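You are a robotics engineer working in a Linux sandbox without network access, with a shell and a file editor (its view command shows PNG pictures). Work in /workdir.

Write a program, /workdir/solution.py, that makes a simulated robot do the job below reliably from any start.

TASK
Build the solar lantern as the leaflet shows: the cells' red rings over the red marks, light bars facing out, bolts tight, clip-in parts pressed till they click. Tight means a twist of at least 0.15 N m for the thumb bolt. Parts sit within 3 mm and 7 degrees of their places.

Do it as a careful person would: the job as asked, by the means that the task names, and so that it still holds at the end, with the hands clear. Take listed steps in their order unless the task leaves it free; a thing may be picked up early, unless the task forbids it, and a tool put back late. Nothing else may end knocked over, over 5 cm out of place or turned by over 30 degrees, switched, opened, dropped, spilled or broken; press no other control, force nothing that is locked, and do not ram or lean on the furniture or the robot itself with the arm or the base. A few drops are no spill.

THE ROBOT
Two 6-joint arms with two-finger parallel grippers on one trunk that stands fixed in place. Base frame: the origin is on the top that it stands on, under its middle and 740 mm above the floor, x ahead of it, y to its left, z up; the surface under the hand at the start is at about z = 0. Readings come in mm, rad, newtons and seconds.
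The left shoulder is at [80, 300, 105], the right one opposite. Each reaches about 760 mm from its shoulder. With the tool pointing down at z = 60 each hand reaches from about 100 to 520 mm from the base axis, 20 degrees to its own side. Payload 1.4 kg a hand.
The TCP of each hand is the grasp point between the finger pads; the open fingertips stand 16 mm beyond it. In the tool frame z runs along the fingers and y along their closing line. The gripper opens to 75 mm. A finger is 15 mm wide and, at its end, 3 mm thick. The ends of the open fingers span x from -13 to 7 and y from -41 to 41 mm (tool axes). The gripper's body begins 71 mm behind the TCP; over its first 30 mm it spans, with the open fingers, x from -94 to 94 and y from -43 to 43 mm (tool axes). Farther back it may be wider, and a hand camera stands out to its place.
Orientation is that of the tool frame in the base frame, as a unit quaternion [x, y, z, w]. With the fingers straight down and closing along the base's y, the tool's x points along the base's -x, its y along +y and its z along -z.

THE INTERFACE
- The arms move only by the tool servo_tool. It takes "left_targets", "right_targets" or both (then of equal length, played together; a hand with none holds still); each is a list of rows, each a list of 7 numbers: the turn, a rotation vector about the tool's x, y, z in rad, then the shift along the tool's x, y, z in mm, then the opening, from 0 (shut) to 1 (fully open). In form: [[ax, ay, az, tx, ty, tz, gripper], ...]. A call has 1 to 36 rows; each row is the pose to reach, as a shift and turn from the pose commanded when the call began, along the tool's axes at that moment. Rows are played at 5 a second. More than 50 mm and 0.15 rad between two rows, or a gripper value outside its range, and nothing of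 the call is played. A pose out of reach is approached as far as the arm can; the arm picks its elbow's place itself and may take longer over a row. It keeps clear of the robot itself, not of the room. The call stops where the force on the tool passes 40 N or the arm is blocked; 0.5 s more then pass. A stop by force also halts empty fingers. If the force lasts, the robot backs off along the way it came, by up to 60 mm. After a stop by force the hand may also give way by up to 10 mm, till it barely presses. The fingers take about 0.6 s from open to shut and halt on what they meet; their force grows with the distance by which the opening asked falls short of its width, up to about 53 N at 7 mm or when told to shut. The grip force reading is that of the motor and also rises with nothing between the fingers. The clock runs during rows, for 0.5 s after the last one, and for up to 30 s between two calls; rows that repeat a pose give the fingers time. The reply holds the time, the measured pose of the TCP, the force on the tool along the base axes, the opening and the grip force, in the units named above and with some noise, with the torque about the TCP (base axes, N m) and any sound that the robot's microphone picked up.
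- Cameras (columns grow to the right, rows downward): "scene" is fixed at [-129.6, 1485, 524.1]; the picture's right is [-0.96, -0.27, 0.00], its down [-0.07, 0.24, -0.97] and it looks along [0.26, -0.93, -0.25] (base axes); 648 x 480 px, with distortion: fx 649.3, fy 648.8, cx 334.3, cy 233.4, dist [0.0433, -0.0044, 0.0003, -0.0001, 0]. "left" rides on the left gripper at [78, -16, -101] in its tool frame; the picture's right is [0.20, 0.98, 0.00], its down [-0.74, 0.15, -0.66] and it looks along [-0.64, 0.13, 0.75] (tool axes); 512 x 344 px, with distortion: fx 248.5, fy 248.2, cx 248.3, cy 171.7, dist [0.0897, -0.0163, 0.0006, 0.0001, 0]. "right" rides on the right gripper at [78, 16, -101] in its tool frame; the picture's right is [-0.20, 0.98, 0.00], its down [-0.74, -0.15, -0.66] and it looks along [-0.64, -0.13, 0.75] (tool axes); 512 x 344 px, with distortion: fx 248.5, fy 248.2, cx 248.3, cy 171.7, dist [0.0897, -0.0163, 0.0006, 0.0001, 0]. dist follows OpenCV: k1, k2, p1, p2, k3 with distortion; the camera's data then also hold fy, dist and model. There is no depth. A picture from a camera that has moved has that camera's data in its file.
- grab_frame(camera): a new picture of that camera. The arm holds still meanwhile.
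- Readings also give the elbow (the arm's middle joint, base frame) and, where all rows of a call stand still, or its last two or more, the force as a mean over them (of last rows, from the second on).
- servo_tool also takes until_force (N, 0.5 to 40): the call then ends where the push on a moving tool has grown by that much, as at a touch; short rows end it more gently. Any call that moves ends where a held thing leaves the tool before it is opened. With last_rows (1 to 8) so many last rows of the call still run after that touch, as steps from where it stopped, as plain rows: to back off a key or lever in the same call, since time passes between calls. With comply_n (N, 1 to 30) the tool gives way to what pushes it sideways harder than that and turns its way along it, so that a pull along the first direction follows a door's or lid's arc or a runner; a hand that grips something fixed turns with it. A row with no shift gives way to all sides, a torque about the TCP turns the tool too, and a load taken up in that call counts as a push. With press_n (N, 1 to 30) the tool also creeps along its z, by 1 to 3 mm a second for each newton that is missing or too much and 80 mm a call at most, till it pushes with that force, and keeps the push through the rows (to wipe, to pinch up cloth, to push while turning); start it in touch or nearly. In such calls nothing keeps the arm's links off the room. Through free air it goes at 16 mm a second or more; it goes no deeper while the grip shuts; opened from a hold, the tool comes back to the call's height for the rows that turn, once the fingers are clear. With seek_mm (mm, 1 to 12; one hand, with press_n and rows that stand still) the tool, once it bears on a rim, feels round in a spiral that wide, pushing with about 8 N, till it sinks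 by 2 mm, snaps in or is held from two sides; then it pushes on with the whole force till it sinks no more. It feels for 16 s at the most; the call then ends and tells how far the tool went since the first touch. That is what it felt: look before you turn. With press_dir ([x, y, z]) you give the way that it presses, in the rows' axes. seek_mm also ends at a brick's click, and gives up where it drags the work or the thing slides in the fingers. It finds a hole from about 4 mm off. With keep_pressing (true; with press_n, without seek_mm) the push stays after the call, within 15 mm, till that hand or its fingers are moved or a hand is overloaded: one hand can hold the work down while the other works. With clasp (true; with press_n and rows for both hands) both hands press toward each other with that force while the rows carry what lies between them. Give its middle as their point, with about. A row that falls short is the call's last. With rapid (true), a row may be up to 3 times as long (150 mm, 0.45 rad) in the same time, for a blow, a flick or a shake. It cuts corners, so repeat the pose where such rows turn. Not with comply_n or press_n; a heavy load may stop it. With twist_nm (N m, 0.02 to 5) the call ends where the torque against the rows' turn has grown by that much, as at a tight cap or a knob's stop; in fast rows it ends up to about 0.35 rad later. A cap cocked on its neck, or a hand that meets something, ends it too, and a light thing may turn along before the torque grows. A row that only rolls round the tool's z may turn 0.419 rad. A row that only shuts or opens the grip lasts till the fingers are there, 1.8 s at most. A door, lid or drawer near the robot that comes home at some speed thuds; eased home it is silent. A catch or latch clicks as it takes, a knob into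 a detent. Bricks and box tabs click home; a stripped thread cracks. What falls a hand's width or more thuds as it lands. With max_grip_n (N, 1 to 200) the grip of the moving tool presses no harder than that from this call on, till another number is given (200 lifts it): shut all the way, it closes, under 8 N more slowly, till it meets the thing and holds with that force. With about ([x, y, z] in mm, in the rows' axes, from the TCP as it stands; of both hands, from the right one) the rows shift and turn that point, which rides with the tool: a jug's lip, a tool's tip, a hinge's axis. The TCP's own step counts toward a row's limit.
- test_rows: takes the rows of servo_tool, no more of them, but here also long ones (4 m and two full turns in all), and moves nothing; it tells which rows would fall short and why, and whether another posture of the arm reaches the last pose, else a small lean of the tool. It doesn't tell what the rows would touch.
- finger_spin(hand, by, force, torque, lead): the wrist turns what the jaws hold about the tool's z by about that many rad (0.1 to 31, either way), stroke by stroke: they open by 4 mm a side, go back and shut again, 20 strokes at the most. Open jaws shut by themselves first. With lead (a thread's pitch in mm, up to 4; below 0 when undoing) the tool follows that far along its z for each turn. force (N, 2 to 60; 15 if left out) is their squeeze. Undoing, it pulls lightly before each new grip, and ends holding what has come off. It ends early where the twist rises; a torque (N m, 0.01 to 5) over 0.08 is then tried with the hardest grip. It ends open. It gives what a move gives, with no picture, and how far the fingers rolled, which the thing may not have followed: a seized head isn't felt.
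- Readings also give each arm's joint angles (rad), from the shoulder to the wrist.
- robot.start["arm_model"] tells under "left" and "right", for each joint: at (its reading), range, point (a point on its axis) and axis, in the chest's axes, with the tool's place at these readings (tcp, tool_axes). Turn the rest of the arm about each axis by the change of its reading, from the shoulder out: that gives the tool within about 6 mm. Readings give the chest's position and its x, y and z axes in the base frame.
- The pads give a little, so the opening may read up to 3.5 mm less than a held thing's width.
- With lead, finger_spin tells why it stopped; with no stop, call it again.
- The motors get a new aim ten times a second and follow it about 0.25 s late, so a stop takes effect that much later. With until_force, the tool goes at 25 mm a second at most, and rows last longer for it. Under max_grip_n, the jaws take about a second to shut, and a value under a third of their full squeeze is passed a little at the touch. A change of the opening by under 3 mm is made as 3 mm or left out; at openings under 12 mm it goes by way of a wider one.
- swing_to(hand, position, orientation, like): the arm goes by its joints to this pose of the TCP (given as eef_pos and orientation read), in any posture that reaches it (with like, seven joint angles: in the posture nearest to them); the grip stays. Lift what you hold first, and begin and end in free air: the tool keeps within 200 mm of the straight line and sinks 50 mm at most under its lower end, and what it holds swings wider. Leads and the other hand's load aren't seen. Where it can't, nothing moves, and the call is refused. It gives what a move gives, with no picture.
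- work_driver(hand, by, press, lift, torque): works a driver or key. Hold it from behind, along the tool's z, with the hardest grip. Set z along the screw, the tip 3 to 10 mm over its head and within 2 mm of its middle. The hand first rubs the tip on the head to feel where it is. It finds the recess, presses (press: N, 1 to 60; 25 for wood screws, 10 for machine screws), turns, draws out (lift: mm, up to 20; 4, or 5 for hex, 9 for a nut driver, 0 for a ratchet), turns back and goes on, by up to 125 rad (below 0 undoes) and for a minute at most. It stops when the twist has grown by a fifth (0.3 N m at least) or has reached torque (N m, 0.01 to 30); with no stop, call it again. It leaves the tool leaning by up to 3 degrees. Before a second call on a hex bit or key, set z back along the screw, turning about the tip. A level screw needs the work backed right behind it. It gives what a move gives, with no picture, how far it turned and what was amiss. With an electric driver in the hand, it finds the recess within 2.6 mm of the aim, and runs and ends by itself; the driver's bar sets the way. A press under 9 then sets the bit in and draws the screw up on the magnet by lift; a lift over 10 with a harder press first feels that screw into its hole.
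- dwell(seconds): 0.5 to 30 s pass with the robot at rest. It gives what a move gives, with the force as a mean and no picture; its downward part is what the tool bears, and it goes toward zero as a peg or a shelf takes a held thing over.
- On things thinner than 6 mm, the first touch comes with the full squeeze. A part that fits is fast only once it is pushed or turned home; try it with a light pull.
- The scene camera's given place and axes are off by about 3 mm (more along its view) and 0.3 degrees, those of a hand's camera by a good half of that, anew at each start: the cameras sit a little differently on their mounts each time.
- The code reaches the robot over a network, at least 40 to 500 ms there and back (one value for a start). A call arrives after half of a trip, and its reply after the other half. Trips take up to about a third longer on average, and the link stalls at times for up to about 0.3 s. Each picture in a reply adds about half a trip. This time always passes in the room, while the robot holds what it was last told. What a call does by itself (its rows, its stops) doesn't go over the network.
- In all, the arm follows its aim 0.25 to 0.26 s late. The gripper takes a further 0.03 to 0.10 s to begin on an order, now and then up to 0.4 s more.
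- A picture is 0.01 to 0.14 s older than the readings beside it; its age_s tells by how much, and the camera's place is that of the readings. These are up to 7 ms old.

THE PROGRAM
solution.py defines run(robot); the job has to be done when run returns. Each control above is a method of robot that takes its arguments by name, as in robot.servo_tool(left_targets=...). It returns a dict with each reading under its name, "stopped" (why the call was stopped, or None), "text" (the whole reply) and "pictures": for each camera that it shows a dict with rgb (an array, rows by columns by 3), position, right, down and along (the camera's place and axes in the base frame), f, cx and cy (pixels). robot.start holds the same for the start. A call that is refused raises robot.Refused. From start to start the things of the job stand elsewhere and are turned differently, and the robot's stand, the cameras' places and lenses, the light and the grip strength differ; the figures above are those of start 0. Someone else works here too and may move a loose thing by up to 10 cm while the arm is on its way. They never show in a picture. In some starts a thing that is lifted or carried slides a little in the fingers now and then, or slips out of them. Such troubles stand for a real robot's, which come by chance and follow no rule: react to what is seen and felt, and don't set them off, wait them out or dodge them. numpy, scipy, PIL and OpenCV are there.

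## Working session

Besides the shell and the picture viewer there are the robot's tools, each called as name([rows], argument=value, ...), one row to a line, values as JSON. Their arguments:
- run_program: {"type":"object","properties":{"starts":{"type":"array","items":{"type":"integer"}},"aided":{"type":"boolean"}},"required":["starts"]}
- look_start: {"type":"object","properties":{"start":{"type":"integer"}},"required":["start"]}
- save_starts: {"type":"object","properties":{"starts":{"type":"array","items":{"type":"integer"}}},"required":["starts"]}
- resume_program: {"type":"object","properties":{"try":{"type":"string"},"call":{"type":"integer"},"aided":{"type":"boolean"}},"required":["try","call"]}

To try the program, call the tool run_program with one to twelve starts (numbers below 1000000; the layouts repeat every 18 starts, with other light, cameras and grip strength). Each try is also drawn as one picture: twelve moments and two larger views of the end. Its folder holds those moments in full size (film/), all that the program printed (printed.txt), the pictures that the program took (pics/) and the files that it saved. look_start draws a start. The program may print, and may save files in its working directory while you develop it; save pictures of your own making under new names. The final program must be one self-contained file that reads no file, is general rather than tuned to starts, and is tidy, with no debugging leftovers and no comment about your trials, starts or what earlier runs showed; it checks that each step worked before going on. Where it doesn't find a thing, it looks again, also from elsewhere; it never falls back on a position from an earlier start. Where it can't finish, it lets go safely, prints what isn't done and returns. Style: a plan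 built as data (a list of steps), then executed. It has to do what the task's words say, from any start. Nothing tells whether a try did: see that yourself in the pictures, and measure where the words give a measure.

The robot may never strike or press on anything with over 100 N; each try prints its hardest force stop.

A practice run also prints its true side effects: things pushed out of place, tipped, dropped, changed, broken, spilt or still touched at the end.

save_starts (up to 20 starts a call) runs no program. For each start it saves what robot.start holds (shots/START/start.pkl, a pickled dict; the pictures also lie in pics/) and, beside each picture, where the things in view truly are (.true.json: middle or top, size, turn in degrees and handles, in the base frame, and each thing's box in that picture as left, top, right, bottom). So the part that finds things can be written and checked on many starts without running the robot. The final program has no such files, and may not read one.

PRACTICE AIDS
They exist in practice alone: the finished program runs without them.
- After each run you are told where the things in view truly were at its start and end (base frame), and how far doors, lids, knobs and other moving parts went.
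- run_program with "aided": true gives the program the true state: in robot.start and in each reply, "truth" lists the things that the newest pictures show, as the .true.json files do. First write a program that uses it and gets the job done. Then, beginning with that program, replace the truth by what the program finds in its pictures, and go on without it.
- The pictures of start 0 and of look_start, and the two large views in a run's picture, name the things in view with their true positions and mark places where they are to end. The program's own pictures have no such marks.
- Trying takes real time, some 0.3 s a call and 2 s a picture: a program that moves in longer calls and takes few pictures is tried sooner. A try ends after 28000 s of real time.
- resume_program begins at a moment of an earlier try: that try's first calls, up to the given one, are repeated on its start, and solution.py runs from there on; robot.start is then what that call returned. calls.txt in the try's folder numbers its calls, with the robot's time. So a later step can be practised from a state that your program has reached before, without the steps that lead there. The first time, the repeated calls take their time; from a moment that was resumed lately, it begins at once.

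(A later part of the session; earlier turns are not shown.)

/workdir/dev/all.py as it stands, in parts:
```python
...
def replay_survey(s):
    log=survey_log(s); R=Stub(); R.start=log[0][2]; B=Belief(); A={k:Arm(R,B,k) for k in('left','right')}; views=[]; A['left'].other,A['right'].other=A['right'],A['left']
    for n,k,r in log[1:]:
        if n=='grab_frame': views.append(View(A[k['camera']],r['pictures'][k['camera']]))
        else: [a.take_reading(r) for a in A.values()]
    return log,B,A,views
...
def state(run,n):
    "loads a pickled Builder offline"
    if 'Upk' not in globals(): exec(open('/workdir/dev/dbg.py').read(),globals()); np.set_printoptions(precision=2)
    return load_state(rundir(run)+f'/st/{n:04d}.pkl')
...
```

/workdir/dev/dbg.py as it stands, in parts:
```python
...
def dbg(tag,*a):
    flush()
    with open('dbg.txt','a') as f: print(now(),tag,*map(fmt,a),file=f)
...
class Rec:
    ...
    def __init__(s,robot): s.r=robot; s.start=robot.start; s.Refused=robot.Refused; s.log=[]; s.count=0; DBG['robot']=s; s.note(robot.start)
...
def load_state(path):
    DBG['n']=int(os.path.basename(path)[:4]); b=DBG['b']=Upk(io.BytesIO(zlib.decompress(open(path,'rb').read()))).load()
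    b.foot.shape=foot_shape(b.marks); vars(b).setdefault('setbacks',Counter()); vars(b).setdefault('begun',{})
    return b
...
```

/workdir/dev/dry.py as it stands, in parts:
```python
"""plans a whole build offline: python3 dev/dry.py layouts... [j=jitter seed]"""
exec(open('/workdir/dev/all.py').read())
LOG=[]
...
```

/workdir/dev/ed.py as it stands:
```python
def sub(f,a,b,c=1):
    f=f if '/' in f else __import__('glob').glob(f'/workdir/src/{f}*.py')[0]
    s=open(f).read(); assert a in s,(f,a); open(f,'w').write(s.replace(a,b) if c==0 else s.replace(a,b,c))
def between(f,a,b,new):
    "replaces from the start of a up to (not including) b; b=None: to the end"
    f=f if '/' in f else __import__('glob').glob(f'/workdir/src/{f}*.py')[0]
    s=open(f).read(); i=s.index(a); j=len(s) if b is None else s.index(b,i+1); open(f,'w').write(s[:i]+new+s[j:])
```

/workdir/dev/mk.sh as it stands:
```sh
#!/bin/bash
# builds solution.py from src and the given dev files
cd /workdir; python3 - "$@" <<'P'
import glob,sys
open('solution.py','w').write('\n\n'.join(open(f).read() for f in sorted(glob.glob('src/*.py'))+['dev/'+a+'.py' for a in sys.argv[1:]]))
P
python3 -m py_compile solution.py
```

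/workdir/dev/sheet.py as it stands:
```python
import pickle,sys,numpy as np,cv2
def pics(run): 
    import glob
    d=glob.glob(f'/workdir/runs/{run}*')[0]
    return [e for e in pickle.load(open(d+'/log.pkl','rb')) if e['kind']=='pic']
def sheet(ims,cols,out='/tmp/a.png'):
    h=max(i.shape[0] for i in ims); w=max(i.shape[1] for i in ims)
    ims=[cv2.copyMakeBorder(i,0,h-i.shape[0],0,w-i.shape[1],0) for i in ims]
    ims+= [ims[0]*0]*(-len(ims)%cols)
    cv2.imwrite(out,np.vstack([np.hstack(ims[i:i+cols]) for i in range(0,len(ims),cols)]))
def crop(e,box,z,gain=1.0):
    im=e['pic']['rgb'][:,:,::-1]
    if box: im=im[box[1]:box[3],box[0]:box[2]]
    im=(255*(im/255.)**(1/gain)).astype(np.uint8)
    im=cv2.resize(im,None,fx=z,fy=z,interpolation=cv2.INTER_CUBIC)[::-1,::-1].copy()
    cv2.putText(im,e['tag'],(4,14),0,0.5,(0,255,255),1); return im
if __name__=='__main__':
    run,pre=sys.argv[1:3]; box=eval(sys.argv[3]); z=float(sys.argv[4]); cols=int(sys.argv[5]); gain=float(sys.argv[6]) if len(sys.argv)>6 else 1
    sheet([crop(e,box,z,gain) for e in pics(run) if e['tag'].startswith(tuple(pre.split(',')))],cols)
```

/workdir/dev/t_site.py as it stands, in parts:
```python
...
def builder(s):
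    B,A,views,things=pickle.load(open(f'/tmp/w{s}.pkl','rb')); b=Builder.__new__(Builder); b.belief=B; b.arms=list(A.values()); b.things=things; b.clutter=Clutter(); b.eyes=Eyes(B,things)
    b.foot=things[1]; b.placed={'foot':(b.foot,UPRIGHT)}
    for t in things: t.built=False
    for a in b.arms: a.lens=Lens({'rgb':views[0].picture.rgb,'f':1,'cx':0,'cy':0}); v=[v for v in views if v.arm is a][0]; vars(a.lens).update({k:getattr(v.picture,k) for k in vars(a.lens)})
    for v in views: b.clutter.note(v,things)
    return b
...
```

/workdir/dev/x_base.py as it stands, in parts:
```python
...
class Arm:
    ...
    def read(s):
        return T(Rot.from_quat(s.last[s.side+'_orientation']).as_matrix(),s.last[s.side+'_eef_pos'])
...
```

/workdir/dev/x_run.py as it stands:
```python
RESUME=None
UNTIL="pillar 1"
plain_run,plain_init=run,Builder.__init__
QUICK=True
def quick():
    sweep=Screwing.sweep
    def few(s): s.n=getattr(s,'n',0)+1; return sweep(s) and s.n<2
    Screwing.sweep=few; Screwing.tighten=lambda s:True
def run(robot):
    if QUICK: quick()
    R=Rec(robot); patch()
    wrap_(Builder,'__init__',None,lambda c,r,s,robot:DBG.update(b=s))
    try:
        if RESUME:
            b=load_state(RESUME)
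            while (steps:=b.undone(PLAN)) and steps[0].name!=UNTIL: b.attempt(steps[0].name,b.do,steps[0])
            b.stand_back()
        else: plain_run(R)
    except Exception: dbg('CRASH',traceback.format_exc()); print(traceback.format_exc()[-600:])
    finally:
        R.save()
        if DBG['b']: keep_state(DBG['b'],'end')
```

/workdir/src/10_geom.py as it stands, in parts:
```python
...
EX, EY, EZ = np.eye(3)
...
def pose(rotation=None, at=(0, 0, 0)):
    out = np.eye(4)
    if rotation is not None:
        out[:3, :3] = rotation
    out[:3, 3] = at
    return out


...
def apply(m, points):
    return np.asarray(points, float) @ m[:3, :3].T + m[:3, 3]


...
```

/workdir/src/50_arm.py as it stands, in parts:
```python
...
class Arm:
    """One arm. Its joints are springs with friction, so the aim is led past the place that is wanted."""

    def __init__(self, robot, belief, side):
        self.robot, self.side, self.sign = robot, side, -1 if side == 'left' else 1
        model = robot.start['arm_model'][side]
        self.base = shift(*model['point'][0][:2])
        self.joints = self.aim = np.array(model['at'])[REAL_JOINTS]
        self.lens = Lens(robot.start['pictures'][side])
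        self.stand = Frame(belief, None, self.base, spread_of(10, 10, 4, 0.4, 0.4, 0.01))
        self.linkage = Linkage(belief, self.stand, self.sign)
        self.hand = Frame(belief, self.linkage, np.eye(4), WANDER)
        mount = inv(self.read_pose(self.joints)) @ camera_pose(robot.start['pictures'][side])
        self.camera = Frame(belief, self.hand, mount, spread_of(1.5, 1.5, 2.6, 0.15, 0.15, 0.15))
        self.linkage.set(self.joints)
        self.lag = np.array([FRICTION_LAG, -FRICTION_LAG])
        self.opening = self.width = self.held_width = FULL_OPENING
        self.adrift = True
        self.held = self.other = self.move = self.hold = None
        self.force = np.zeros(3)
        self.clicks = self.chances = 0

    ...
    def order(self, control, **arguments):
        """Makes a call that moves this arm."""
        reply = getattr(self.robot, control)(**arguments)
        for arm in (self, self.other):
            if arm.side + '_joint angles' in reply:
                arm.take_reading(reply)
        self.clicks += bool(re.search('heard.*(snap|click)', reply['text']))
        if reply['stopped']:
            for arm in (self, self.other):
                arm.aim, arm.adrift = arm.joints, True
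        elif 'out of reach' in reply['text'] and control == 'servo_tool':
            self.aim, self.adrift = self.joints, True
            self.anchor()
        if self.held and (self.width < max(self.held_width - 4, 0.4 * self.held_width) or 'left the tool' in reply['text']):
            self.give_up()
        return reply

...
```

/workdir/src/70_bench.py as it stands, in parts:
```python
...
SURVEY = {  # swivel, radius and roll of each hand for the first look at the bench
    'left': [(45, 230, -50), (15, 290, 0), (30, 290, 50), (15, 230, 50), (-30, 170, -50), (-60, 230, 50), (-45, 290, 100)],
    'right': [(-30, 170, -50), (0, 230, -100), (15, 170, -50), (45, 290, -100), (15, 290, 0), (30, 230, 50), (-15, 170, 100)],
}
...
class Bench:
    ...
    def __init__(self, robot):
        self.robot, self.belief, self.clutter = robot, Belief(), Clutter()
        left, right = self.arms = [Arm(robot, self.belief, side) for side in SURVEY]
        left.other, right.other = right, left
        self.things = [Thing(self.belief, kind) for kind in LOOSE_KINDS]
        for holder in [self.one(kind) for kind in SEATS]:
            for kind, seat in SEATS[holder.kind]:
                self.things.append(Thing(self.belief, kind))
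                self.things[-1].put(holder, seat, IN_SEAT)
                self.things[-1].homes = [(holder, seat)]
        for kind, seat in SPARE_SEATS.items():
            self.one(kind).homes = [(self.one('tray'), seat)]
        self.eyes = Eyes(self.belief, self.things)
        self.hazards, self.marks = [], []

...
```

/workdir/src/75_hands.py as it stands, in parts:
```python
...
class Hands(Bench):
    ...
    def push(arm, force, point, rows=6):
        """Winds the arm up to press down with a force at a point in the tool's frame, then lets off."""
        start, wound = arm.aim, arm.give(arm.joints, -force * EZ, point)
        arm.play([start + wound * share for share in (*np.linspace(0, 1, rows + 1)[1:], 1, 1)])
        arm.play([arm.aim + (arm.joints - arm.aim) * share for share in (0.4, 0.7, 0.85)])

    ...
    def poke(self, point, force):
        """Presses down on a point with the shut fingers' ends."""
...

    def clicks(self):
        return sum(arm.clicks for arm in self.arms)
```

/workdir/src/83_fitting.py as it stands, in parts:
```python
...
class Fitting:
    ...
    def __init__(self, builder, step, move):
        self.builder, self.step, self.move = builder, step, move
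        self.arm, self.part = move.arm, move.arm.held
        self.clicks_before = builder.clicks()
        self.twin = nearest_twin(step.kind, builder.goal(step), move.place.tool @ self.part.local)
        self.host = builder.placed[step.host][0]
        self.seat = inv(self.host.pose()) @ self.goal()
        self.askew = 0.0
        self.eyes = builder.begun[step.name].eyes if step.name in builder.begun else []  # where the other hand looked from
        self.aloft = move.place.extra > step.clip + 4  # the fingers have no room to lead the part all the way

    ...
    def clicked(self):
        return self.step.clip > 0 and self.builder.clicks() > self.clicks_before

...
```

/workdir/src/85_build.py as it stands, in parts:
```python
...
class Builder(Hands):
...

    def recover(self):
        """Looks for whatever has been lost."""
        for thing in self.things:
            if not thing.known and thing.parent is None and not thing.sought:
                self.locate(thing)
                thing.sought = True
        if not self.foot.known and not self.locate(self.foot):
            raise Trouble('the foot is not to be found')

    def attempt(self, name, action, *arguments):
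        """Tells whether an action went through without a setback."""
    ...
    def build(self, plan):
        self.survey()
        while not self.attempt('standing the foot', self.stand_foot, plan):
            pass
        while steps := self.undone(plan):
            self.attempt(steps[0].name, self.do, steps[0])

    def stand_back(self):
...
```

```bash
cd /workdir && cat src/55_eyes.py; cat src/35_parts.py
```

```text
# ---------------------------------------------------------------- seeing

BENCH_AREA = np.array([(-50, -520), (660, 760)])
GAUGE_SLACK = spread_of(0.25, 0.25, 0.4, 0, 0, 0)


def level_doubt(place, across, height, tilt, heading):
    """A covariance in a thing's own axes from deviations along and about the bench's axes."""
    back = adjoint(pose(place[:3, :3].T))
    return back @ spread_of(across, across, height, tilt, tilt, heading) @ back.T


class Thing(Frame):
    def __init__(self, belief, kind):
        super().__init__(belief, None, np.eye(4), np.zeros((6, 6)))
        self.kind, self.shape, self.looks = kind, SHAPES[kind], LOOKS[kind]
        self.known = self.built = self.sought = False
        self.last_seen = None
        self.homes, self.tried = [], []
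        self.lead = 0.0  # how much the pictures favour this way round over the other

    def middle(self):
        return apply(self.pose(), self.shape.middle)

    def facing(self):
        return self.pose()[:3, :3] @ FACES[self.kind] if self.kind in FACES else None

    def edge_on(self, eye):
        return self.kind in FACES and abs(self.facing() @ unit(eye - self.middle())) < 0.3

    def has_paint(self, paint):
        nearest = np.argmin([[norm(tint(solid.colour) - tint(np.array(colour))) for colour in PALETTE.values()]
                             for solid in self.shape.solids], 1)
        return list(PALETTE).index(paint) in nearest

    def lay(self, place, across, heading, propped=False):
        """Puts the thing flat on the bench, or else propped up by something."""
        self.put(None, place, level_doubt(place, across, *((11, 17) if propped else (0.1, 0.12)), heading))
        self.known = True

    def lose(self):
        self.put(None, self.pose(), np.zeros((6, 6)))
        self.known = self.built = self.sought = False
        self.last_seen, self.lead = self.middle(), 0.0


def hand_shapes(tool, width):
    return [(FINGERS[0], tool @ shift(y=-width / 2)), (FINGERS[1], tool @ shift(y=width / 2)), (RAIL, tool)]


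class View:
    """A hand camera's picture, with the state of the arms."""

    def __init__(self, arm, data):
        self.arm, self.picture, self.width, self.joints = arm, Picture(data), arm.width, arm.joints
        self.other_arm = arm.other.balls(arm.other.joints, arm.other.width)
        self.other_hand = hand_shapes(arm.other.hand.pose(), arm.other.width)
        for shape, place in hand_shapes(np.eye(4), self.width):
            self.picture.hidden |= self.picture.silhouette(shape, inv(arm.camera.local) @ place, 2)

    def camera(self):
        self.arm.settle(self.joints)
        return self.arm.camera.pose()

    def scene(self, thing, things):
        """What the camera has before it, with the given thing first."""
        others = [(other.shape, other.pose()) for other in things if other.known and other is not thing]
        return [(thing.shape, thing.pose())] + others + hand_shapes(self.arm.hand.pose(), self.width) + self.other_hand

    def in_sight(self, points, border):
        ahead = apply(inv(self.camera()), points)
        pixels = self.picture.project(ahead)
        return self.picture.shows(pixels, border) & ~self.picture.at(self.picture.hidden, pixels) & (ahead[:, 2] > 0.5 * norm(ahead))

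    def shows(self, points, scene, border=4):
        """Which points are in the picture with nothing of a scene before them."""
        eye = self.camera()[:3, 3]
        return self.in_sight(points, border) & (trace(scene, eye, unit(points - eye))[0] > norm(points - eye) - 4)

    def share_in_sight(self, shape, place):
        return self.in_sight(apply(place, shape.skin), 4).mean()


class Eyes:
    def __init__(self, belief, things):
        self.belief, self.things = belief, things
        self.dice = np.random.default_rng(1)

    def gauge(self, arm, rgb, width, reaches):
        """Finds how a camera sits on its hand by the fingers' outline in its picture."""
        image = cv2.GaussianBlur(np.asarray(rgb, np.float32), (0, 0), 1.0)
        lines = [(np.linspace(a, b, count + 2)[1:-1] + EY * width / 2) * (1, side, 1) for side in (1, -1)
                 for a, b, count in zip(FINGER_EDGE, FINGER_EDGE[1:], (2, 8, 14))]
        points, tangents = np.vstack(lines), np.vstack([np.gradient(line, axis=0) for line in lines])
        given = mount = arm.camera.local
        prior = np.linalg.inv(self.belief.doubt(arm.camera, arm.hand))
        for reach in reaches:
            ahead = apply(inv(mount), points)
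            pixels = arm.lens.project(ahead)
            normals = unit(arm.lens.project(ahead + 0.01 * tangents @ mount[:3, :3]) - pixels)[:, ::-1] * (1, -1)
            line = pixels[:, None] + np.arange(-reach, reach + 0.1, TAP)[:, None] * normals[:, None]
            slopes = norm(np.gradient(lookup(image, line, cv2.INTER_CUBIC), axis=1))
            misses = peak_at(slopes, slopes[:, 1:-1].argmax(1) + 1) * TAP - reach
            pull = np.einsum('pak,pk->pa', arm.lens.project(ahead[:, None] - 0.01 * np.eye(3)) - pixels[:, None], normals) * 100
            jacobian = np.c_[pull, np.cross(ahead, pull)]
            weights = 3 / (1 + (4 * misses / reach) ** 2) ** 2
            information, pull = (jacobian.T * weights) @ jacobian, jacobian.T @ (weights * misses)
            seen = mount @ step_of(np.linalg.solve(information + 1e-3 * prior, pull))
            mount = mount @ step_of(np.linalg.solve(information + prior, pull + prior @ twist_of(inv(mount) @ given)))
        self.belief.learn(arm.camera, arm.hand, seen, information @ np.linalg.inv(np.eye(6) + GAUGE_SLACK @ information))

    def fit(self, view, thing, doubt=None):
        """Fits a thing near its believed place. Gives the fit and a score from 0 to 1; None if it is out of sight."""
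        camera = view.camera()
        scene = view.scene(thing, self.things)
        doubt = self.belief.doubt(thing, view.arm.camera) if doubt is None else doubt
        outline = Outline(view.picture, camera, scene, 3.0)
        if len(outline) < 10:
            return None, None
        twist, _ = rough_fit(outline, inv(camera) @ thing.pose(), doubt + self.slack(thing, camera, 1.5), self.dice)
        loose = 9 * doubt + self.slack(thing, camera, 8)
        fit = fine_fit(view.picture, camera, scene, thing.pose() @ step_of(twist), loose)
        if fit is None:
            return None, None
        scene[0] = thing.shape, fit.place
        shades = (1,) if thing.parent is None else (1, 0.7, 0.45)
        return fit, np.sqrt(fit.edges * likeness(view.picture, camera, scene, shades))

    @staticmethod
    def slack(thing, camera, scale=1.0, depth=1.0):
        """The least doubt that one picture leaves about a thing."""
        toward = apply(inv(thing.pose()), camera[:3, 3]) - thing.shape.middle
        span, along = norm(toward), unit(toward)
        sways = np.cross(np.cross(np.eye(3)[:, None], thing.shape.skin - thing.shape.middle), along).reshape(3, -1)
        floor = spread_of(*[0.0006 * span] * 3, 0.12, 0.12, 0.12)
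        floor[3:, 3:] += (0.00042 * span) ** 2 * len(thing.shape.skin) * np.linalg.inv(sways @ sways.T)
        floor[:3, :3] += np.outer(along, along) * (depth * span * (0.002 + 0.0003 * span / thing.shape.reach)) ** 2
        centre = adjoint(shift(*thing.shape.middle))
        return scale ** 2 * centre @ floor @ centre.T

    def accept(self, view, thing, fit, shaken=None):
        """Believes in a fit. If it comes as a surprise, the thing has moved, by no more than shaken allows."""
        camera = view.camera()
        slack = self.slack(thing, camera, 3, 2) if thing.parent is view.arm.hand else self.slack(thing, camera)
        information = fit.information @ np.linalg.inv(np.eye(6) + slack @ fit.information)
        miss, doubt = twist_of(inv(thing.pose()) @ fit.place), self.belief.doubt(thing, view.arm.camera)

        def surprise(spread):
            return miss @ np.linalg.solve(np.eye(6) + information @ spread, information @ miss)

        if shaken is not None and surprise(doubt) > 30:
            if surprise(doubt + shaken) > 60 or fit.edges * fit.count < 13:
                return False
            thing.loosen(shaken)
        self.belief.learn(thing, view.arm.camera, inv(camera) @ fit.place, information)
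        return True

    def observe(self, view, thing, least=0.5, shaken=None):
        """Takes in what a picture shows of a thing. Gives the score, or None if the thing is out of sight."""
        if view.share_in_sight(thing.shape, thing.pose()) < 0.15 or thing.edge_on(view.camera()[:3, 3]):
            return None
        fit, score = self.fit(view, thing)
        if shaken is not None and fit and score < 0.6:
            other_fit, other_score = self.fit(view, thing, self.belief.doubt(thing, view.arm.camera) + shaken)
            if other_fit and other_score > score + 0.08:
                fit, score = other_fit, other_score
        if fit and score >= least and not self.accept(view, thing, fit, shaken):
            return least - 0.05
        return score

    def seeds(self, view, thing, height, propped):
        """Patches of a thing's telling colour that no known thing explains: (merit, view, point)."""
        picture, camera, looks = view.picture, view.camera(), thing.looks
        mask = picture.painted(looks.paint) & ~picture.hidden
        for other in self.things:
            if other.known and (other.has_paint(looks.paint) or not (propped or other.kind == 'handle')):
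                mask &= ~picture.silhouette(other.shape, inv(camera) @ other.pose(), 2)
        mask = cv2.morphologyEx(mask.astype(np.uint8), cv2.MORPH_CLOSE, np.ones((3, 3)))
        _, _, stats, centres = cv2.connectedComponentsWithStats(cv2.morphologyEx(mask, cv2.MORPH_OPEN, np.ones((2, 2))))
        if len(centres) < 2:
            return []
        ahead = picture.rays(centres[1:])
        rays = ahead @ camera[:3, :3].T
        span = (camera[2, 3] - height) / np.maximum(-rays[:, 2], 0.01)
        points = camera[:3, 3] + rays * span[:, None]
        areas = stats[1:, cv2.CC_STAT_AREA] * (span / picture.focal[0]) ** 2 * ahead[:, 2] ** 3
        misfit = np.abs(np.log(areas / looks.area))
        valid = (misfit < 1.3) & (span < 620) & ((points[:, :2] > BENCH_AREA[0]) & (points[:, :2] < BENCH_AREA[1])).all(1)
        seeds, own, bench = [], picture.painted(looks.paint), picture.painted('table')
        for k in np.flatnonzero(valid):
            left, top, width, depth = stats[k + 1, :4] + (-5, -5, 10, 10)
            around = np.s_[max(top, 0):top + depth, max(left, 0):left + width]
            on_bench = bench[around].sum() / max(1, (~own[around]).sum())
            seeds.append((2 * on_bench - misfit[k] - span[k] / 300, view, points[k]))
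        return seeds

    def guess(self, view, thing, rest, point, propped):
        """Tries a thing in every heading with its telling colour at a point. Gives the best (score, fit)."""
        camera, looks = view.camera(), thing.looks
        upright = rest[2, 2] ** 2 > 0.9
        circle = 360 if not upright else 360 // looks.turns if looks.turns else 1
        trials = []
        for heading in range(0, circle, 30):
            place = rot_z(heading) @ rest
            place[:2, 3] = point[:2] - apply(place, looks.spot)[:2]
            thing.lay(place, 100, 12 if circle > 1 else 0.1, propped)
            doubt = self.belief.doubt(thing, view.arm.camera)
            ray = unit(apply(inv(place), camera[:3, 3]) - looks.spot)
            bearing = (np.eye(3) - np.outer(ray, ray)) @ adjoint(inv(shift(*looks.spot)))[:3]
            noise = np.eye(3) * (2 + 0.15 * thing.shape.reach) ** 2
            doubt -= doubt @ bearing.T @ np.linalg.solve(bearing @ doubt @ bearing.T + noise, bearing @ doubt)
            outline = Outline(view.picture, camera, view.scene(thing, ()), 4.0)
            if len(outline) >= 8:
                twist, merit = rough_fit(outline, inv(camera) @ place, doubt, self.dice)
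                trials.append((merit, place, twist, doubt))
        best = 0.0, None, None
        for _, place, twist, doubt in sorted(trials, key=lambda trial: -trial[0])[:3]:
            thing.local = place @ step_of(twist)
            fit, score = self.fit(view, thing, 0.06 * doubt)
            if fit and score > best[0] and view.share_in_sight(thing.shape, fit.place) > 0.55:
                best = score, fit, place
        thing.known = False
        return best

    def has_room(self, thing):
        """Whether a thing can be where it is believed to be, not sunk in the bench or in another thing."""
        skin = apply(thing.pose(), thing.shape.skin)
        depths = [other.shape.distance(apply(inv(other.pose()), skin)) for other in self.things
                  if other.known and other is not thing]
        return np.mean(np.min([skin[:, 2] + 4] + depths, 0) < -1) < 0.12

    def adopt(self, views, view, thing, fit, place, propped):
        """Believes in a fit, and gives the thing's scores in the other pictures that show it."""
        guess = rot_z(yaw_of(fit.place @ inv(place))) @ place
        guess[:2, 3] = fit.place[:2, 3]
        thing.lay(fit.place if propped else guess, 60, 20, propped)
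        self.accept(view, thing, fit)
        scores = []
        for other in views:
            span = norm(other.camera()[:3, 3] - thing.middle())
            if other is not view and span < 520 and other.share_in_sight(thing.shape, thing.pose()) > 0.6:
                scores.append(self.observe(other, thing))
        return [score for score in scores if score is not None]

    def find(self, views, thing, rests, anyhow):
        """Looks in the pictures for a thing that lies on the bench in one of some ways, or anyhow near those."""
        thing.known = False
        best, before = (0.58, None, None), self.belief.save()
        for propped in (False, True) if anyhow else (False,):
            lays = [shift(z=thing.shape.floor(rest) + 10 * propped) @ rest for rest in rests]
            seeds = [(*seed, lay) for lay in lays for view in views
                     for seed in self.seeds(view, thing, apply(lay, thing.looks.spot)[2], propped)]
            tried = []
            for _, view, point, lay in sorted(seeds, key=lambda seed: -seed[0]):
                repeats = sum(norm(point - other) < 25 for other, way in tried if way is lay)
                if best[0] > 0.7 + 0.04 * anyhow and (propped or repeats or norm(point - best[2]) > 25):
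                    continue
                if repeats >= 2 or len(tried) >= (4 if propped else 14) * len(rests):
                    continue
                tried.append((point, lay))
                score, fit, place = self.guess(view, thing, lay, point, propped)
                scores = [score] + (self.adopt(views, view, thing, fit, place, propped) if score > 0.58 else [])
                merit = (sum(scores) + 0.3) / (len(scores) + 0.6) - 0.04 * propped - 0.02 * (lay is not lays[0])
                if merit > best[0] and self.has_room(thing):
                    best = merit, self.belief.save(), point
                self.belief.restore(before)
        if best[1]:
            self.belief.restore(best[1])
        return thing.known

    def prefer(self, views, thing, options):
        """Picks the (shape, turn) that the pictures show among look-alikes. Gives its number and its lead."""
        errors = np.zeros(len(options))
        for view in self.best_views(views, thing, 3):
            fit, score = self.fit(view, thing)
            if not fit or score < 0.4:
                continue
            picture, camera, others = view.picture, view.camera(), view.scene(thing, self.things)[1:]
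            pixels = pixels_around(picture, thing.shape, inv(camera) @ fit.place, 5000)
            tints = np.array([tint(expected_colours(picture, camera, [(shape, fit.place @ way)] + others, pixels)[0])
                              for shape, way in options])
            telling = norm(tints - tints.mean(0)).max(0) > 0.07
            misses = norm(tints - picture.at(picture.tints, pixels))[:, telling]
            errors += np.minimum(misses, 0.8).sum(1) / (telling.sum() + 10)
        order = np.argsort(errors)
        return order[0], errors[order[1]] - errors[order[0]]

    def port_lead(self, view, deck):
        """How much a picture favours the deck's lying as believed: the port is wider than the hole at its other end."""
        fit, score = self.fit(view, deck)
        if not fit or score < 0.4:
            return 0.0
        camera, lead = view.camera(), 0.0
        scene = [(deck.shape, fit.place)] + view.scene(deck, self.things)[1:]
        for end in (-1, 1):
            points = apply(fit.place, np.array([(38 * end + x, y, 20.5) for y in (-5.2, 5.2, -9.5, 9.5) for x in (-1.2, 0, 1.2)]))
            toward = camera[:3, 3] - points.mean(0)
            if view.shows(points, scene).all() and unit(toward) @ fit.place[:3, 2] > 0.45:
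                pixels = view.picture.project(apply(inv(camera), points))
                inside, beside = np.log(lookup(view.picture.rgb, pixels.reshape(2, -1, 2)) + 32)
                lead -= end * np.clip(norm(inside - beside).mean() - 0.25, -0.25, 0.25) * min(1, 200 / norm(toward))
        return lead

    @staticmethod
    def best_views(views, thing, count):
        shares = [(view.share_in_sight(thing.shape, thing.pose()), view) for view in views]
        shares = [(norm(view.camera()[:3, 3] - thing.middle()) / share, view) for share, view in shares
                  if share > 0.5 and not thing.edge_on(view.camera()[:3, 3])]
        return [view for span, view in sorted(shares, key=lambda pair: pair[0])[:count] if span < 600]
# ---------------------------------------------------------------- the kit

def plate(paint, height, holes, *fittings):
    """The foot, deck or roof. Its edges are bevelled, so that its outline lies a little inside its size."""
    return Shape(Prism(paint, 139.4, 55.4, 0.55, height - 0.55, 12.1, holes=holes), *fittings, bevel=0.55)


def foot_shape(marks=()):
    """The foot; marks are the x and y of its red marks."""
    pockets = [Prism('black', 67.6, 19.1, 5.7, 20, x=CELL_X, y=y, light=0.75) for y in CELL_YS]
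    pockets.append(Prism('black', 23.6, 41.6, 12.2, 20, x=38, light=0.85))
    return plate(
        'black', 15, pockets,
        *[rod('brass', 11, 14.4, 20, x=x, holes=[rod('dark', 6, 10, 25, x=x)]) for x in BOLT_XS],
        *[Prism('steel', 1, 8, 5.7, 15.2, x=CELL_X + end, y=y) for y in CELL_YS for end in (-33.5, 33.5)],
        *[Prism('red', 13.5, 16.3, 1, 5.9, x=x, y=y) for x, y in marks])


def deck_shape():
    holes = [Prism('grey', 5.8, 13.4, 13.5, 30, x=-38, light=0.4), rod('dark', 7.4, -1, 30, x=38)]
    holes += [rod('green', 5.8, -1, 30, x=x, light=0.25) for x in BOLT_XS]
    return plate(
        'green', 20.4, holes,
        rod('white', 42.3, 19.8, 24.7), Prism('brass', 9.7, 9.7, 24.7, 39),
        *[rod('green', 19, 19.8, 28.1, x=x, holes=[rod('green', 14.6, 10, 40, x=x, light=0.6)]) for x in BOLT_XS])


def core_shape():
    slots = [Prism('alloy', 18.4, 5.6, 0, 38, y=11.9, frame=rot_z(side),
                   holes=[Prism('alloy', 15.1, 3.9, 2, 39, y=11.05, frame=rot_z(side), light=0.8),
                          Prism('alloy', 8.7, 6, 2, 39, y=15, frame=rot_z(side), light=0.8)])
             for side in range(0, 360, 90)]
    return Shape(Prism('alloy', 18.3, 18.3, 0, 38, holes=[Prism('dark', 10.3, 10.3, -1, 39, light=3)]), *slots)


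def roof_shape():
    holes = [Prism('green', 67.4, 45.1, 14.4, 20, light=0.85)]
    holes += [rod('green', 7.7, -1, 20, x=x, light=0.25) for x in (-42, 42)]
    holes += [rod('green', 6, -1, 20, x=x, light=0.25) for x in BOLT_XS]
    return plate('green', 16, holes, *[Prism('copper', 6.5, 8.5, 13, 14.5, x=x) for x in (-22, 22)])


def handle_shape():
    flat = rot_x(90)
    gaps = [Prism('yellow', 71.6, 50.3, -20, 20, 2, y=5.15, frame=flat), Prism('yellow', 120, 30, -30, 0)]
    return Shape(Prism('yellow', 94.4, 59.8, -6.1, 6.1, 8.2, y=9.9, frame=flat, holes=gaps),
                 *[rod('yellow', 7, -7.6, 0, x=x) for x in (-42, 42)])


def tray_shape():
    holes = [Prism('dark', 67.8, 18.7, 7, 20, x=-52.3, y=y, light=3) for y in (-44.6, -8.4)]
    holes += [rod('dark', 7.8, 3, 20, x=x, y=38.5, light=3) for x in (2.3, 86.3)]
    holes.append(Prism('dark', 6, 13.5, 3, 20, x=72.5, y=-31.8, light=3))
    return Shape(Prism('tray', 192.6, 128.5, 0, 12.6, 4, holes=holes),
                 Prism('tray', 14, 14, 12.6, 20.3, x=24, y=-32), Prism('tray', 40, 24, 12.6, 19.9, x=-52.3, y=38.4))


CELL_X, CELL_YS, MARK_OFFSET, BOLT_XS = -10.2, (-11.1, 11.1), 24.6, (-60, 60)
SHAPES = {
    'foot': foot_shape(),
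    'cell': Shape(rod('purple', 18.4, -32.5, 32.5, frame=rot_y(90)), rod('red', 18.5, 18.2, 27, frame=rot_y(90))),
    'board': Shape(Prism('blue', 22, 40, 0, 2), Prism('steel', 13, 13, 2, 10, light=1.15), rod('steel', 5.9, 10, 34),
                   *[Prism('black', 7, 7, 2, 3.3, x=-4 * side, y=13 * side) for side in (-1, 1)]),
    'deck': deck_shape(),
    'stopper': Shape(Prism('red', 11.6, 19.8, 6, 13.8), Prism('red', 5.6, 12.8, 0, 6)),
    'knob': Shape(rod('black', 15.4, 0, 15)),
    'core': core_shape(),
    'bar': Shape(Prism('steel', 12, 3, 0, 52), Prism('amber', 7.2, 0.2, 3, 48.3, y=-1.5)),
    'globe': Shape(rod('glass', 49.2, 0, 74, holes=[rod('glass', 43.4, -1, 75)])),
    'disc': Shape(rod('steel', 49, 9, 17), rod('steel', 38, 0, 9)),
    'pillar': Shape(rod('yellow', 14, 0, 88, holes=[rod('yellow', 6, -1, 90, light=0.3)])),
    'roof': roof_shape(),
    'bolt': Shape(rod('black', 22, 127.8, 140), rod('shank', 5, 0, 127.8)),
    'panel': Shape(Prism('navy', 66, 44, 0, 3.8)),
    'handle': handle_shape(),
    'tray': tray_shape(),
    'bar rack': Shape(Prism('grey', 170.4, 44, 0, 17.6, 3)),
    'pillar rack': Shape(Prism('grey', 192.6, 56, 0, 31.6, 3)),
}

SEATS = {  # where the parts are kept in their holders
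    'tray': [('cell', shift(-52.3, -44.8, 16.4)), ('cell', shift(-52.3, -8.6, 16.4) @ rot_z(180)),
             ('board', shift(24, -32, 20.4)), ('panel', shift(-52.3, 38.4, 20))],
    'bar rack': [('bar', shift(x, 0, 3)) for x in (-63, -21, 21, 63)],
    'pillar rack': [('pillar', shift(-75, 0, 10)), ('pillar', shift(-27, 0, 10)),
                    ('bolt', shift(24, 0, 4)), ('bolt', shift(76, 0, 4))],
}
SPARE_SEATS = {'handle': shift(44.3, 38.5, 12.6), 'stopper': shift(72.5, -31.8, 6.8)}  # in the tray
FACES = {'bar': -EY, 'panel': EZ}  # the telling side of flat parts
UPRIGHT, OVER, ON_SIDE, ON_END = np.eye(4), rot_x(180), rot_x(90), rot_y(90)

# How a kind is found: its telling colour, the place and area (mm2) of that colour, in how many turns about z
# it looks the same (0: it is round), and the ways in which it can lie on the bench, the usual one first.
Looks = namedtuple('Looks', 'paint spot area turns rests')
LOOKS = {
    'deck': Looks('green', (0, 0, 15), 6500, 1, [UPRIGHT, OVER]),
    'foot': Looks('black', (0, 0, 12), 6500, 1, [UPRIGHT]),
    'roof': Looks('green', (0, 0, 12), 7000, 2, [UPRIGHT, OVER]),
    'tray': Looks('purple', (-52.3, -26.7, 18), 900, 1, [UPRIGHT]),
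    'pillar rack': Looks('yellow', (-51, 0, 65), 750, 1, [UPRIGHT]),
    'bar rack': Looks('grey', (0, 0, 14), 6000, 1, [UPRIGHT]),
    'handle': Looks('yellow', (0, 0, 26), 2000, 2, [ON_SIDE]),
    'disc': Looks('grey', (0, 0, 16), 1500, 0, [UPRIGHT, OVER]),
    'globe': Looks('glass', (0, 0, 37), 2500, 0, [UPRIGHT, ON_END]),
    'core': Looks('grey', (0, 0, 28), 350, 4, [UPRIGHT, ON_END]),
    'stopper': Looks('red', (0, 0, 8), 300, 2, [ON_END, OVER, UPRIGHT, ON_SIDE]),
    'knob': Looks('black', (0, 0, 8), 260, 0, [UPRIGHT, ON_END]),
    'cell': Looks('purple', (-7, 0, 0), 900, 1, [UPRIGHT]),
    'board': Looks('blue', (0, 0, 2), 400, 2, [UPRIGHT]),
    'bar': Looks('yellow', (0, 0, 26), 300, 1, [rot_x(-90), ON_SIDE]),
    'pillar': Looks('yellow', (0, 0, 44), 1100, 0, [ON_END, UPRIGHT]),
    'bolt': Looks('black', (0, 0, 134), 330, 0, [rot_y(86.3)]),
    'panel': Looks('navy', (0, 0, 3), 2200, 2, [UPRIGHT]),
}
```

```bash
cd /workdir && cat > /tmp/e1.py <<'E'
exec(open('dev/ed.py').read())
sub('50',"def __init__(self, robot, belief, side):\n        self.robot, self.side, self.sign = robot, side, -1 if side == 'left' else 1","def __init__(self, robot, belief, sounds, side):\n        self.robot, self.sounds, self.side, self.sign = robot, sounds, side, -1 if side == 'left' else 1")
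sub('50',"self.clicks = self.chances = 0","self.chances = 0")
sub('50',"self.clicks += bool(re.search('heard.*(snap|click)', reply['text']))","self.sounds.extend(re.findall('snap|pop', ' '.join(re.findall('heard:.*', reply['text']))))")
sub('70',"""        left, right = self.arms = [Arm(robot, self.belief, side) for side in SURVEY]""","""        self.sounds = []  # a clip snaps as it takes, and pops as it lets go
        left, right = self.arms = [Arm(robot, self.belief, self.sounds, side) for side in SURVEY]""")
sub('75',"""

    def clicks(self):
        return sum(arm.clicks for arm in self.arms)""","")
sub('75',"for share in (0.4, 0.7, 0.85)])","for share in (0.25, 0.48, 0.66, 0.78, 0.85)])")
sub('83',"self.clicks_before = builder.clicks()","self.heard = len(builder.sounds)")
sub('83',"self.builder.clicks() > self.clicks_before","self.builder.sounds[self.heard:][-1:] == ['snap']")
sub('85',"""    def recover(self):""","""    def mend(self, plan):
        \"\"\"While fewer clips hold than have been fitted, presses their parts once more, the last first.\"\"\"
        clips = [step for step in plan if isinstance(step, Step) and step.clip and step.name in self.placed]
        for step in clips[::-1]:
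            if self.sounds.count('snap') - self.sounds.count('pop') < len(clips):
                part = self.placed[step.name][0]
                self.poke(apply(part.pose(), part.shape.high * EZ), step.press + 4)

    def recover(self):""")
sub('85',"""            self.attempt(steps[0].name, self.do, steps[0])
""","""            heard = len(self.sounds)
            self.attempt(steps[0].name, self.do, steps[0])
            if 'pop' in self.sounds[heard:]:
                self.attempt('pressing the clips', self.mend, plan)
""")
sub('dev/dbg.py',"vars(b).setdefault('begun',{})","vars(b).setdefault('begun',{}); vars(b).setdefault('sounds',[]); [vars(a).setdefault('sounds',b.sounds) for a in b.arms]")
sub('dev/all.py',"Arm(R,B,k)","Arm(R,B,[],k)")
E
python3 /tmp/e1.py; python3 - <<'E'
import glob,re
for f in sorted(glob.glob('/workdir/runs/0[23]*/dbg.txt')):
    if f.split('/')[3][:3]<'027': continue
    L=open(f).read().split('\n')
    for i,l in enumerate(L):
        if ' lay down' in l:
            s=[x for x in L[i+1:i+5] if ' see ' in x][:2]
            if len(s)==2 and 'foot' not in s[1]:
                nxt=[x for x in L[i+3:i+14] if ' see ' in x][:3]
                print(f.split('/')[3],s[1][:60],'||',' / '.join(x.split(' ',3)[3][:50] for x in nxt[:2]))
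E
```

```text
027_start22 1001 see l handle 0.58 [-0.4 2.5 -0.3 0. -0.1 -0.1] || handle 0.64 [0.5 0.4 2.3 -0.2 0.3 -0. ] / handle 0.70 [-0.5 1.2 -0.2 0.1 0. -0. ]
027_start23 94 see l cell 0.75 [0.4 0.6 0.7 -0.  0. -0.2] || cell 0.47 [0.2 -2.3 1.1 -0.1 0. -0.3] / cell 0.71
027_start23 198 see l stopper 0.43 [0.1 1.2 1.8 0. -0.2 -0.9] || stopper 0.64 [-1.4 -2.2 0.1 -0. -0.  0.4] / stopper 0.47 [-0.9 -0. -0.5 -0.  0.6 0. ]
027_start26 210 see l stopper 0.59 [-0.9 0.9 -0.1 -0.1 -0.1 -0. ] || stopper 0.67 [-1.3 0.3 2.1 -0.4 -0.3 -0.1] / stopper 0.52 [-0.3 0.1 1.2 0.4 -0.1 0.2]
027_start27 217 see l stopper 0.72 || stopper 0.51 [0.6 -0.8 0.1 -1. -0.1 -0. ] / stopper 0.66 [-0.6 0.2 -1.7 0.2 1.2 -0.2]
027_start27 236 see l stopper 0.57 [-1.5 0.9 1.6 0. -0.1 0.5] || stopper 0.74 [0.4 -0.9 0. -0. -0. -0.1] / stopper 0.77 [1.  0.  0.4 0. -1.4 -0. ]
027_start27 646 see l bar 0.79 [-0.1 0.2 1.4 -0.3 0.2 0. ] || bar 0.78 / bar 0.77 [-0.3 -1.3 0.5 -0.8 -0.8 -0.1]
027_start29 81 see l cell 0.76 [-0.5 2.1 1.4 -0.1 0. -0.8] || cell 0.70 [1.1 -2.  0.5 -0.1 0. -0.3] / cell 0.81
027_start32 952 see l handle 0.69 [0.1 2. -0.3 -0.1 -0.3 0. ] || handle 0.64 [0.3 1.2 0.5 -0.1 0.6 0. ] / handle 0.69
027_start35 166 see l deck 0.74 || deck 0.65 [-1.8 -0.5 -0.5 0.1 0. -0.1] / deck 0.57
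028_start18 216 see r stopper 0.76 [0.  0.7 -1.2 0.1 0.  0. ] || stopper 0.79 [0. -2.6 1.6 -0.3 0.1 -0. ] / stopper 0.72 [-0.7 -0.1 -0.9 -0.1 1.4 -0.1]
028_start18 250 see l stopper 0.77 || stopper 0.77 / stopper 0.77
028_start18 284 see l stopper 0.75 || stopper 0.70 / stopper 0.77 [0.1 -0.4 1.4 0.6 -1. -0.5]
028_start18 873 see r handle 0.58 [0.4 1.3 -0.3 -0.2 0.3 -0.2] || handle 0.56 [-1.1 1.4 1.8 -0.  0.3 0.2] / handle 0.56
028_start19 109 see l cell 0.72 [-0.7 2.8 0.1 0.  0.  1. ] || cell 0.69 [0.4 -2.2 0.4 -0. -0.1 -0.7] / cell 0.75 [0.1 1.2 -0.5 0.9 -0.1 0. ]
028_start19 266 see r stopper 0.64 [1.2 -5.2 -0.3 -0. -0. -0.9] || stopper 0.73 [-2.8 -2.  0.7 0.  0.1 -0. ] / stopper 0.73
028_start25 92 see l cell 0.69 || cell 0.67 [1.1 -0.7 0.1 -0. -0. -0.6] / cell 0.79
028_start31 214 see l stopper 0.71 [0.2 -0.2 -0.9 -0.9 -0.1 -0. ] || stopper 0.76 [-0.8 -0.6 -2.2 0.2 0.1 -0.1] / stopper 0.92 [-0.7 0.4 -3.5 0.5 2.2 0.2]
028_start31 231 see l stopper 0.53 [-1.5 -0.  2.5 0. -0.3 0.9] || stopper 0.80 [-1.6 -1.5 -0.5 0.  0. -0.3] / stopper 0.77
028_start31 763 see l handle 0.49 [-0.2 1.7 1.5 0.1 0.3 0.4] || handle 0.00 / handle 0.65 [-2.2 1.3 0.1 0.2 -0.3 -0.1]
029_start23 218 see l stopper 0.41 || stopper 0.80 [-1.8 -3.6 -0.1 0.  0.  0.1] / stopper 0.87
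029_start26 780 see l handle 0.64 [0.1 2.2 -0.8 -0. -0.  0.4] || handle 0.58 [0.3 1.3 0.9 0. 0.1 0.1] / handle 0.50
029_start27 199 see l stopper 0.73 [0.1 -0.4 -1.3 0. -0.1 -0. ] || stopper 0.71 / stopper 0.83 [-0.3 0.2 -1.5 0.3 0.9 0. ]
029_start27 218 see l stopper 0.47 [-1.2 -1.3 1.7 -0.1 -0.2 1.1] || stopper 0.74 [-0.1 2.3 -0.4 0.  0. -0.8] / stopper 0.74
029_start27 571 see l roof 0.38 || roof 0.74 / roof 0.74
029_start28 179 see l stopper 0.47 || stopper 0.74 [-0.6 0.3 -0.7 0.7 0.  0. ] / stopper 0.92 [-0.5 0.2 -2.  0.4 1.2 0.1]
029_start28 197 see l stopper 0.43 [-1.2 -1.1 1.6 -0. -0.2 -0.4] || stopper 0.78 [-1.6 2.3 -0.9 0.1 0.1 0.2] / stopper 0.86 [-4.6 -0.4 -0.4 -1.7 0.5 3.3]
029_start28 219 see l stopper 0.77 [-0.1 0.5 -0.1 -0. -0.  5.1] || stopper 0.75 / stopper 0.75
029_start30 200 see l stopper 0.55 [-2.1 1.4 0.4 0. -0.1 0.5] || stopper 0.74 [1.3 -1.1 -0.7 -0.1 -0. -0.5] / stopper 0.63 [-1.3 -0. -1.4 -0. 19.9 -0.1]
029_start33 111 see l cell 0.72 [-1.  0.2 0.  0. -0.1 -0.1] || cell 0.73 [2.1 0.1 -0.3 0.  0. -0.1] / cell 0.76
029_start33 225 see l stopper 0.43 [-1.5 -1.4 1.3 -0. -0.2 0.4] || stopper 0.76 [-0.3 1.3 -0.8 -0.  0. -1.2] / stopper 0.53 [0.9 0.4 0.9 0.4 -1.4 -0.1]
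029_start33 720 see l roof 0.82 || roof 0.76 / roof 0.75 [0.9 -0.  0.7 -0.1 0.1 -0.1]
029_start34 112 see l cell 0.71 || cell 0.74 [0.3 1.4 0.2 0. -0. -0.1] / cell 0.78
029_start34 212 see l stopper 0.71 || stopper 0.78 [-0.7 -0.1 -1.3 0.1 0.1 0. ] / stopper 0.79 [-0.3 0.2 -1.7 0.3 0.9 0.2]
029_start34 229 see l stopper 0.50 [-0. -1.  1.3 -0. -0.1 0.2] || stopper 0.76 [-1.5 0.5 -0.4 0. -0.  0.2] / stopper 0.78
029_start34 672 see r disc 0.87 || disc 0.86 [-1.3 -0.8 -0.6 -0.  0. -0.3] / disc 0.90
030_start36 196 see l stopper 0.70 || stopper 0.81 [-0.7 0.7 1. -0.1 0.  0. ] / stopper 0.87 [-0.2 0.1 -1.5 0.3 0.9 -0. ]
030_start36 214 see l stopper 0.61 [0.7 0.2 1.  0.1 -0.1 1.1] || stopper 0.80 [1. -0.8 -0.1 -0. -0.1 -0.5] / stopper 0.80
030_start36 761 see r handle 0.63 [0.4 1.9 0.8 -0.2 0.2 -0.1] || handle 0.61 [0.  1.5 1.3 0.  0.2 -0. ] / handle 0.69
030_start37 188 see l stopper 0.73 [0.4 -1.3 0.1 0.1 0.  0. ] || stopper 0.80 [-0.3 1.9 0.6 0.4 0.  0. ] / stopper 0.87 [-0.4 0.2 -1.5 0.3 0.7 0.2]
030_start37 206 see l stopper 0.38 || stopper 0.77 [0.6 0.6 -0.7 0.  0.  0.2] / stopper 0.79
030_start39 195 see l stopper 0.67 [-0.7 -1.8 2.7 -0.5 -0.1 -0.1] || stopper 0.52 [-0.6 0.5 -1.5 -1.  0.1 -0.1] / stopper 0.61 [-0.8 0.1 -3.9 -0.4 2.3 0.1]
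030_start39 213 see l stopper 0.43 [1.9 -0.5 1.5 -0. -0.3 2.3] || stopper 0.78 [-1.9 1.3 -0.5 0.  0. -2.5] / stopper 0.81 [-2.5 0.4 -0.9 0.3 2.5 0.3]
030_start40 221 see l stopper 0.83 || stopper 0.81 [-0.4 0.7 0.7 0.7 0.  0. ] / stopper 0.81 [-0.2 0.1 -2.1 0.2 1.  0. ]
030_start40 239 see l stopper 0.50 [0.6 -0.8 1. -0. -0.1 -1. ] || stopper 0.82 [-1.  1.1 -0.8 0.  0.  1.5] / stopper 0.82 [1.3 0.1 0.7 -0. -1.6 0.4]
030_start40 824 see l handle 0.64 [0.9 2.1 -1.5 0.1 -0.5 0. ] || handle 0.58 [0.3 0.4 2.2 -0.2 0.5 0.1] / handle 0.63 [-0.8 1.2 -0.2 0.3 0.1 -0.1]
030_start42 194 see r stopper 0.74 [-0.6 0.1 -1. -0.  0.  0. ] || stopper 0.65 [-0.4 -1.2 1.5 0. -0.1 -0. ] / stopper 0.76 [-0.4 -0.2 -2.3 -0.1 1.3 0.1]
030_start42 214 see r stopper 0.31 || stopper 0.82 / stopper 0.84
030_start47 191 see l stopper 0.69 [-0. -1.2 -0.2 0.3 0.1 -0. ] || stopper 0.60 [-0.3 1.  0.7 -0.7 0. -0.1] / stopper 0.77 [-0.6 0.4 -4.1 0.6 2.2 0.2]
030_start47 208 see l stopper 0.54 [1.6 0.8 1.9 0.2 -0.2 0.8] || stopper 0.78 [-1.3 -0.3 -0.  0. -0. -0.3] / stopper 0.79
030_start50 194 see r stopper 0.71 [0.2 -0.3 -1.8 1.6 -0.1 0. ] || stopper 0.61 [-0.4 -0.1 -2.2 0.6 0.1 -0. ] / stopper 0.81
030_start50 211 see r stopper 0.33 || stopper 0.77 / stopper 0.80
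030_start50 851 see l handle 0.64 [0.3 1.8 -0.3 -0.1 -0.4 0. ] || handle 0.60 [-0.5 1. -0.2 -0.1 0.5 -0. ] / handle 0.67
030_start53 152 see l deck 0.65 [0.3 0.  1.  0.2 -0.1 0.1] || deck 0.76 [-0.2 0.4 1.2 0. -0. -0.2] / deck 0.57
030_start53 204 see r stopper 0.86 || stopper 0.49 / stopper 0.50 [-0.5 -0.3 -1. -0.4 0.8 -0.2]
030_start53 221 see r stopper 0.47 [-0.2 -0.5 1.3 -0.1 -0.2 -2.8] || stopper 0.86 [0.8 1.1 -0.2 -0. -0.  1.5] / stopper 0.84
```

```bash
cd /workdir && sed -i 's/^UNTIL=.*/UNTIL=None/' dev/x_run.py && head -4 dev/x_run.py && dev/mk.sh dbg x_run && cp -r src bak/src_035
```

```text
RESUME=None
UNTIL=None
plain_run,plain_init=run,Builder.__init__
QUICK=True
```

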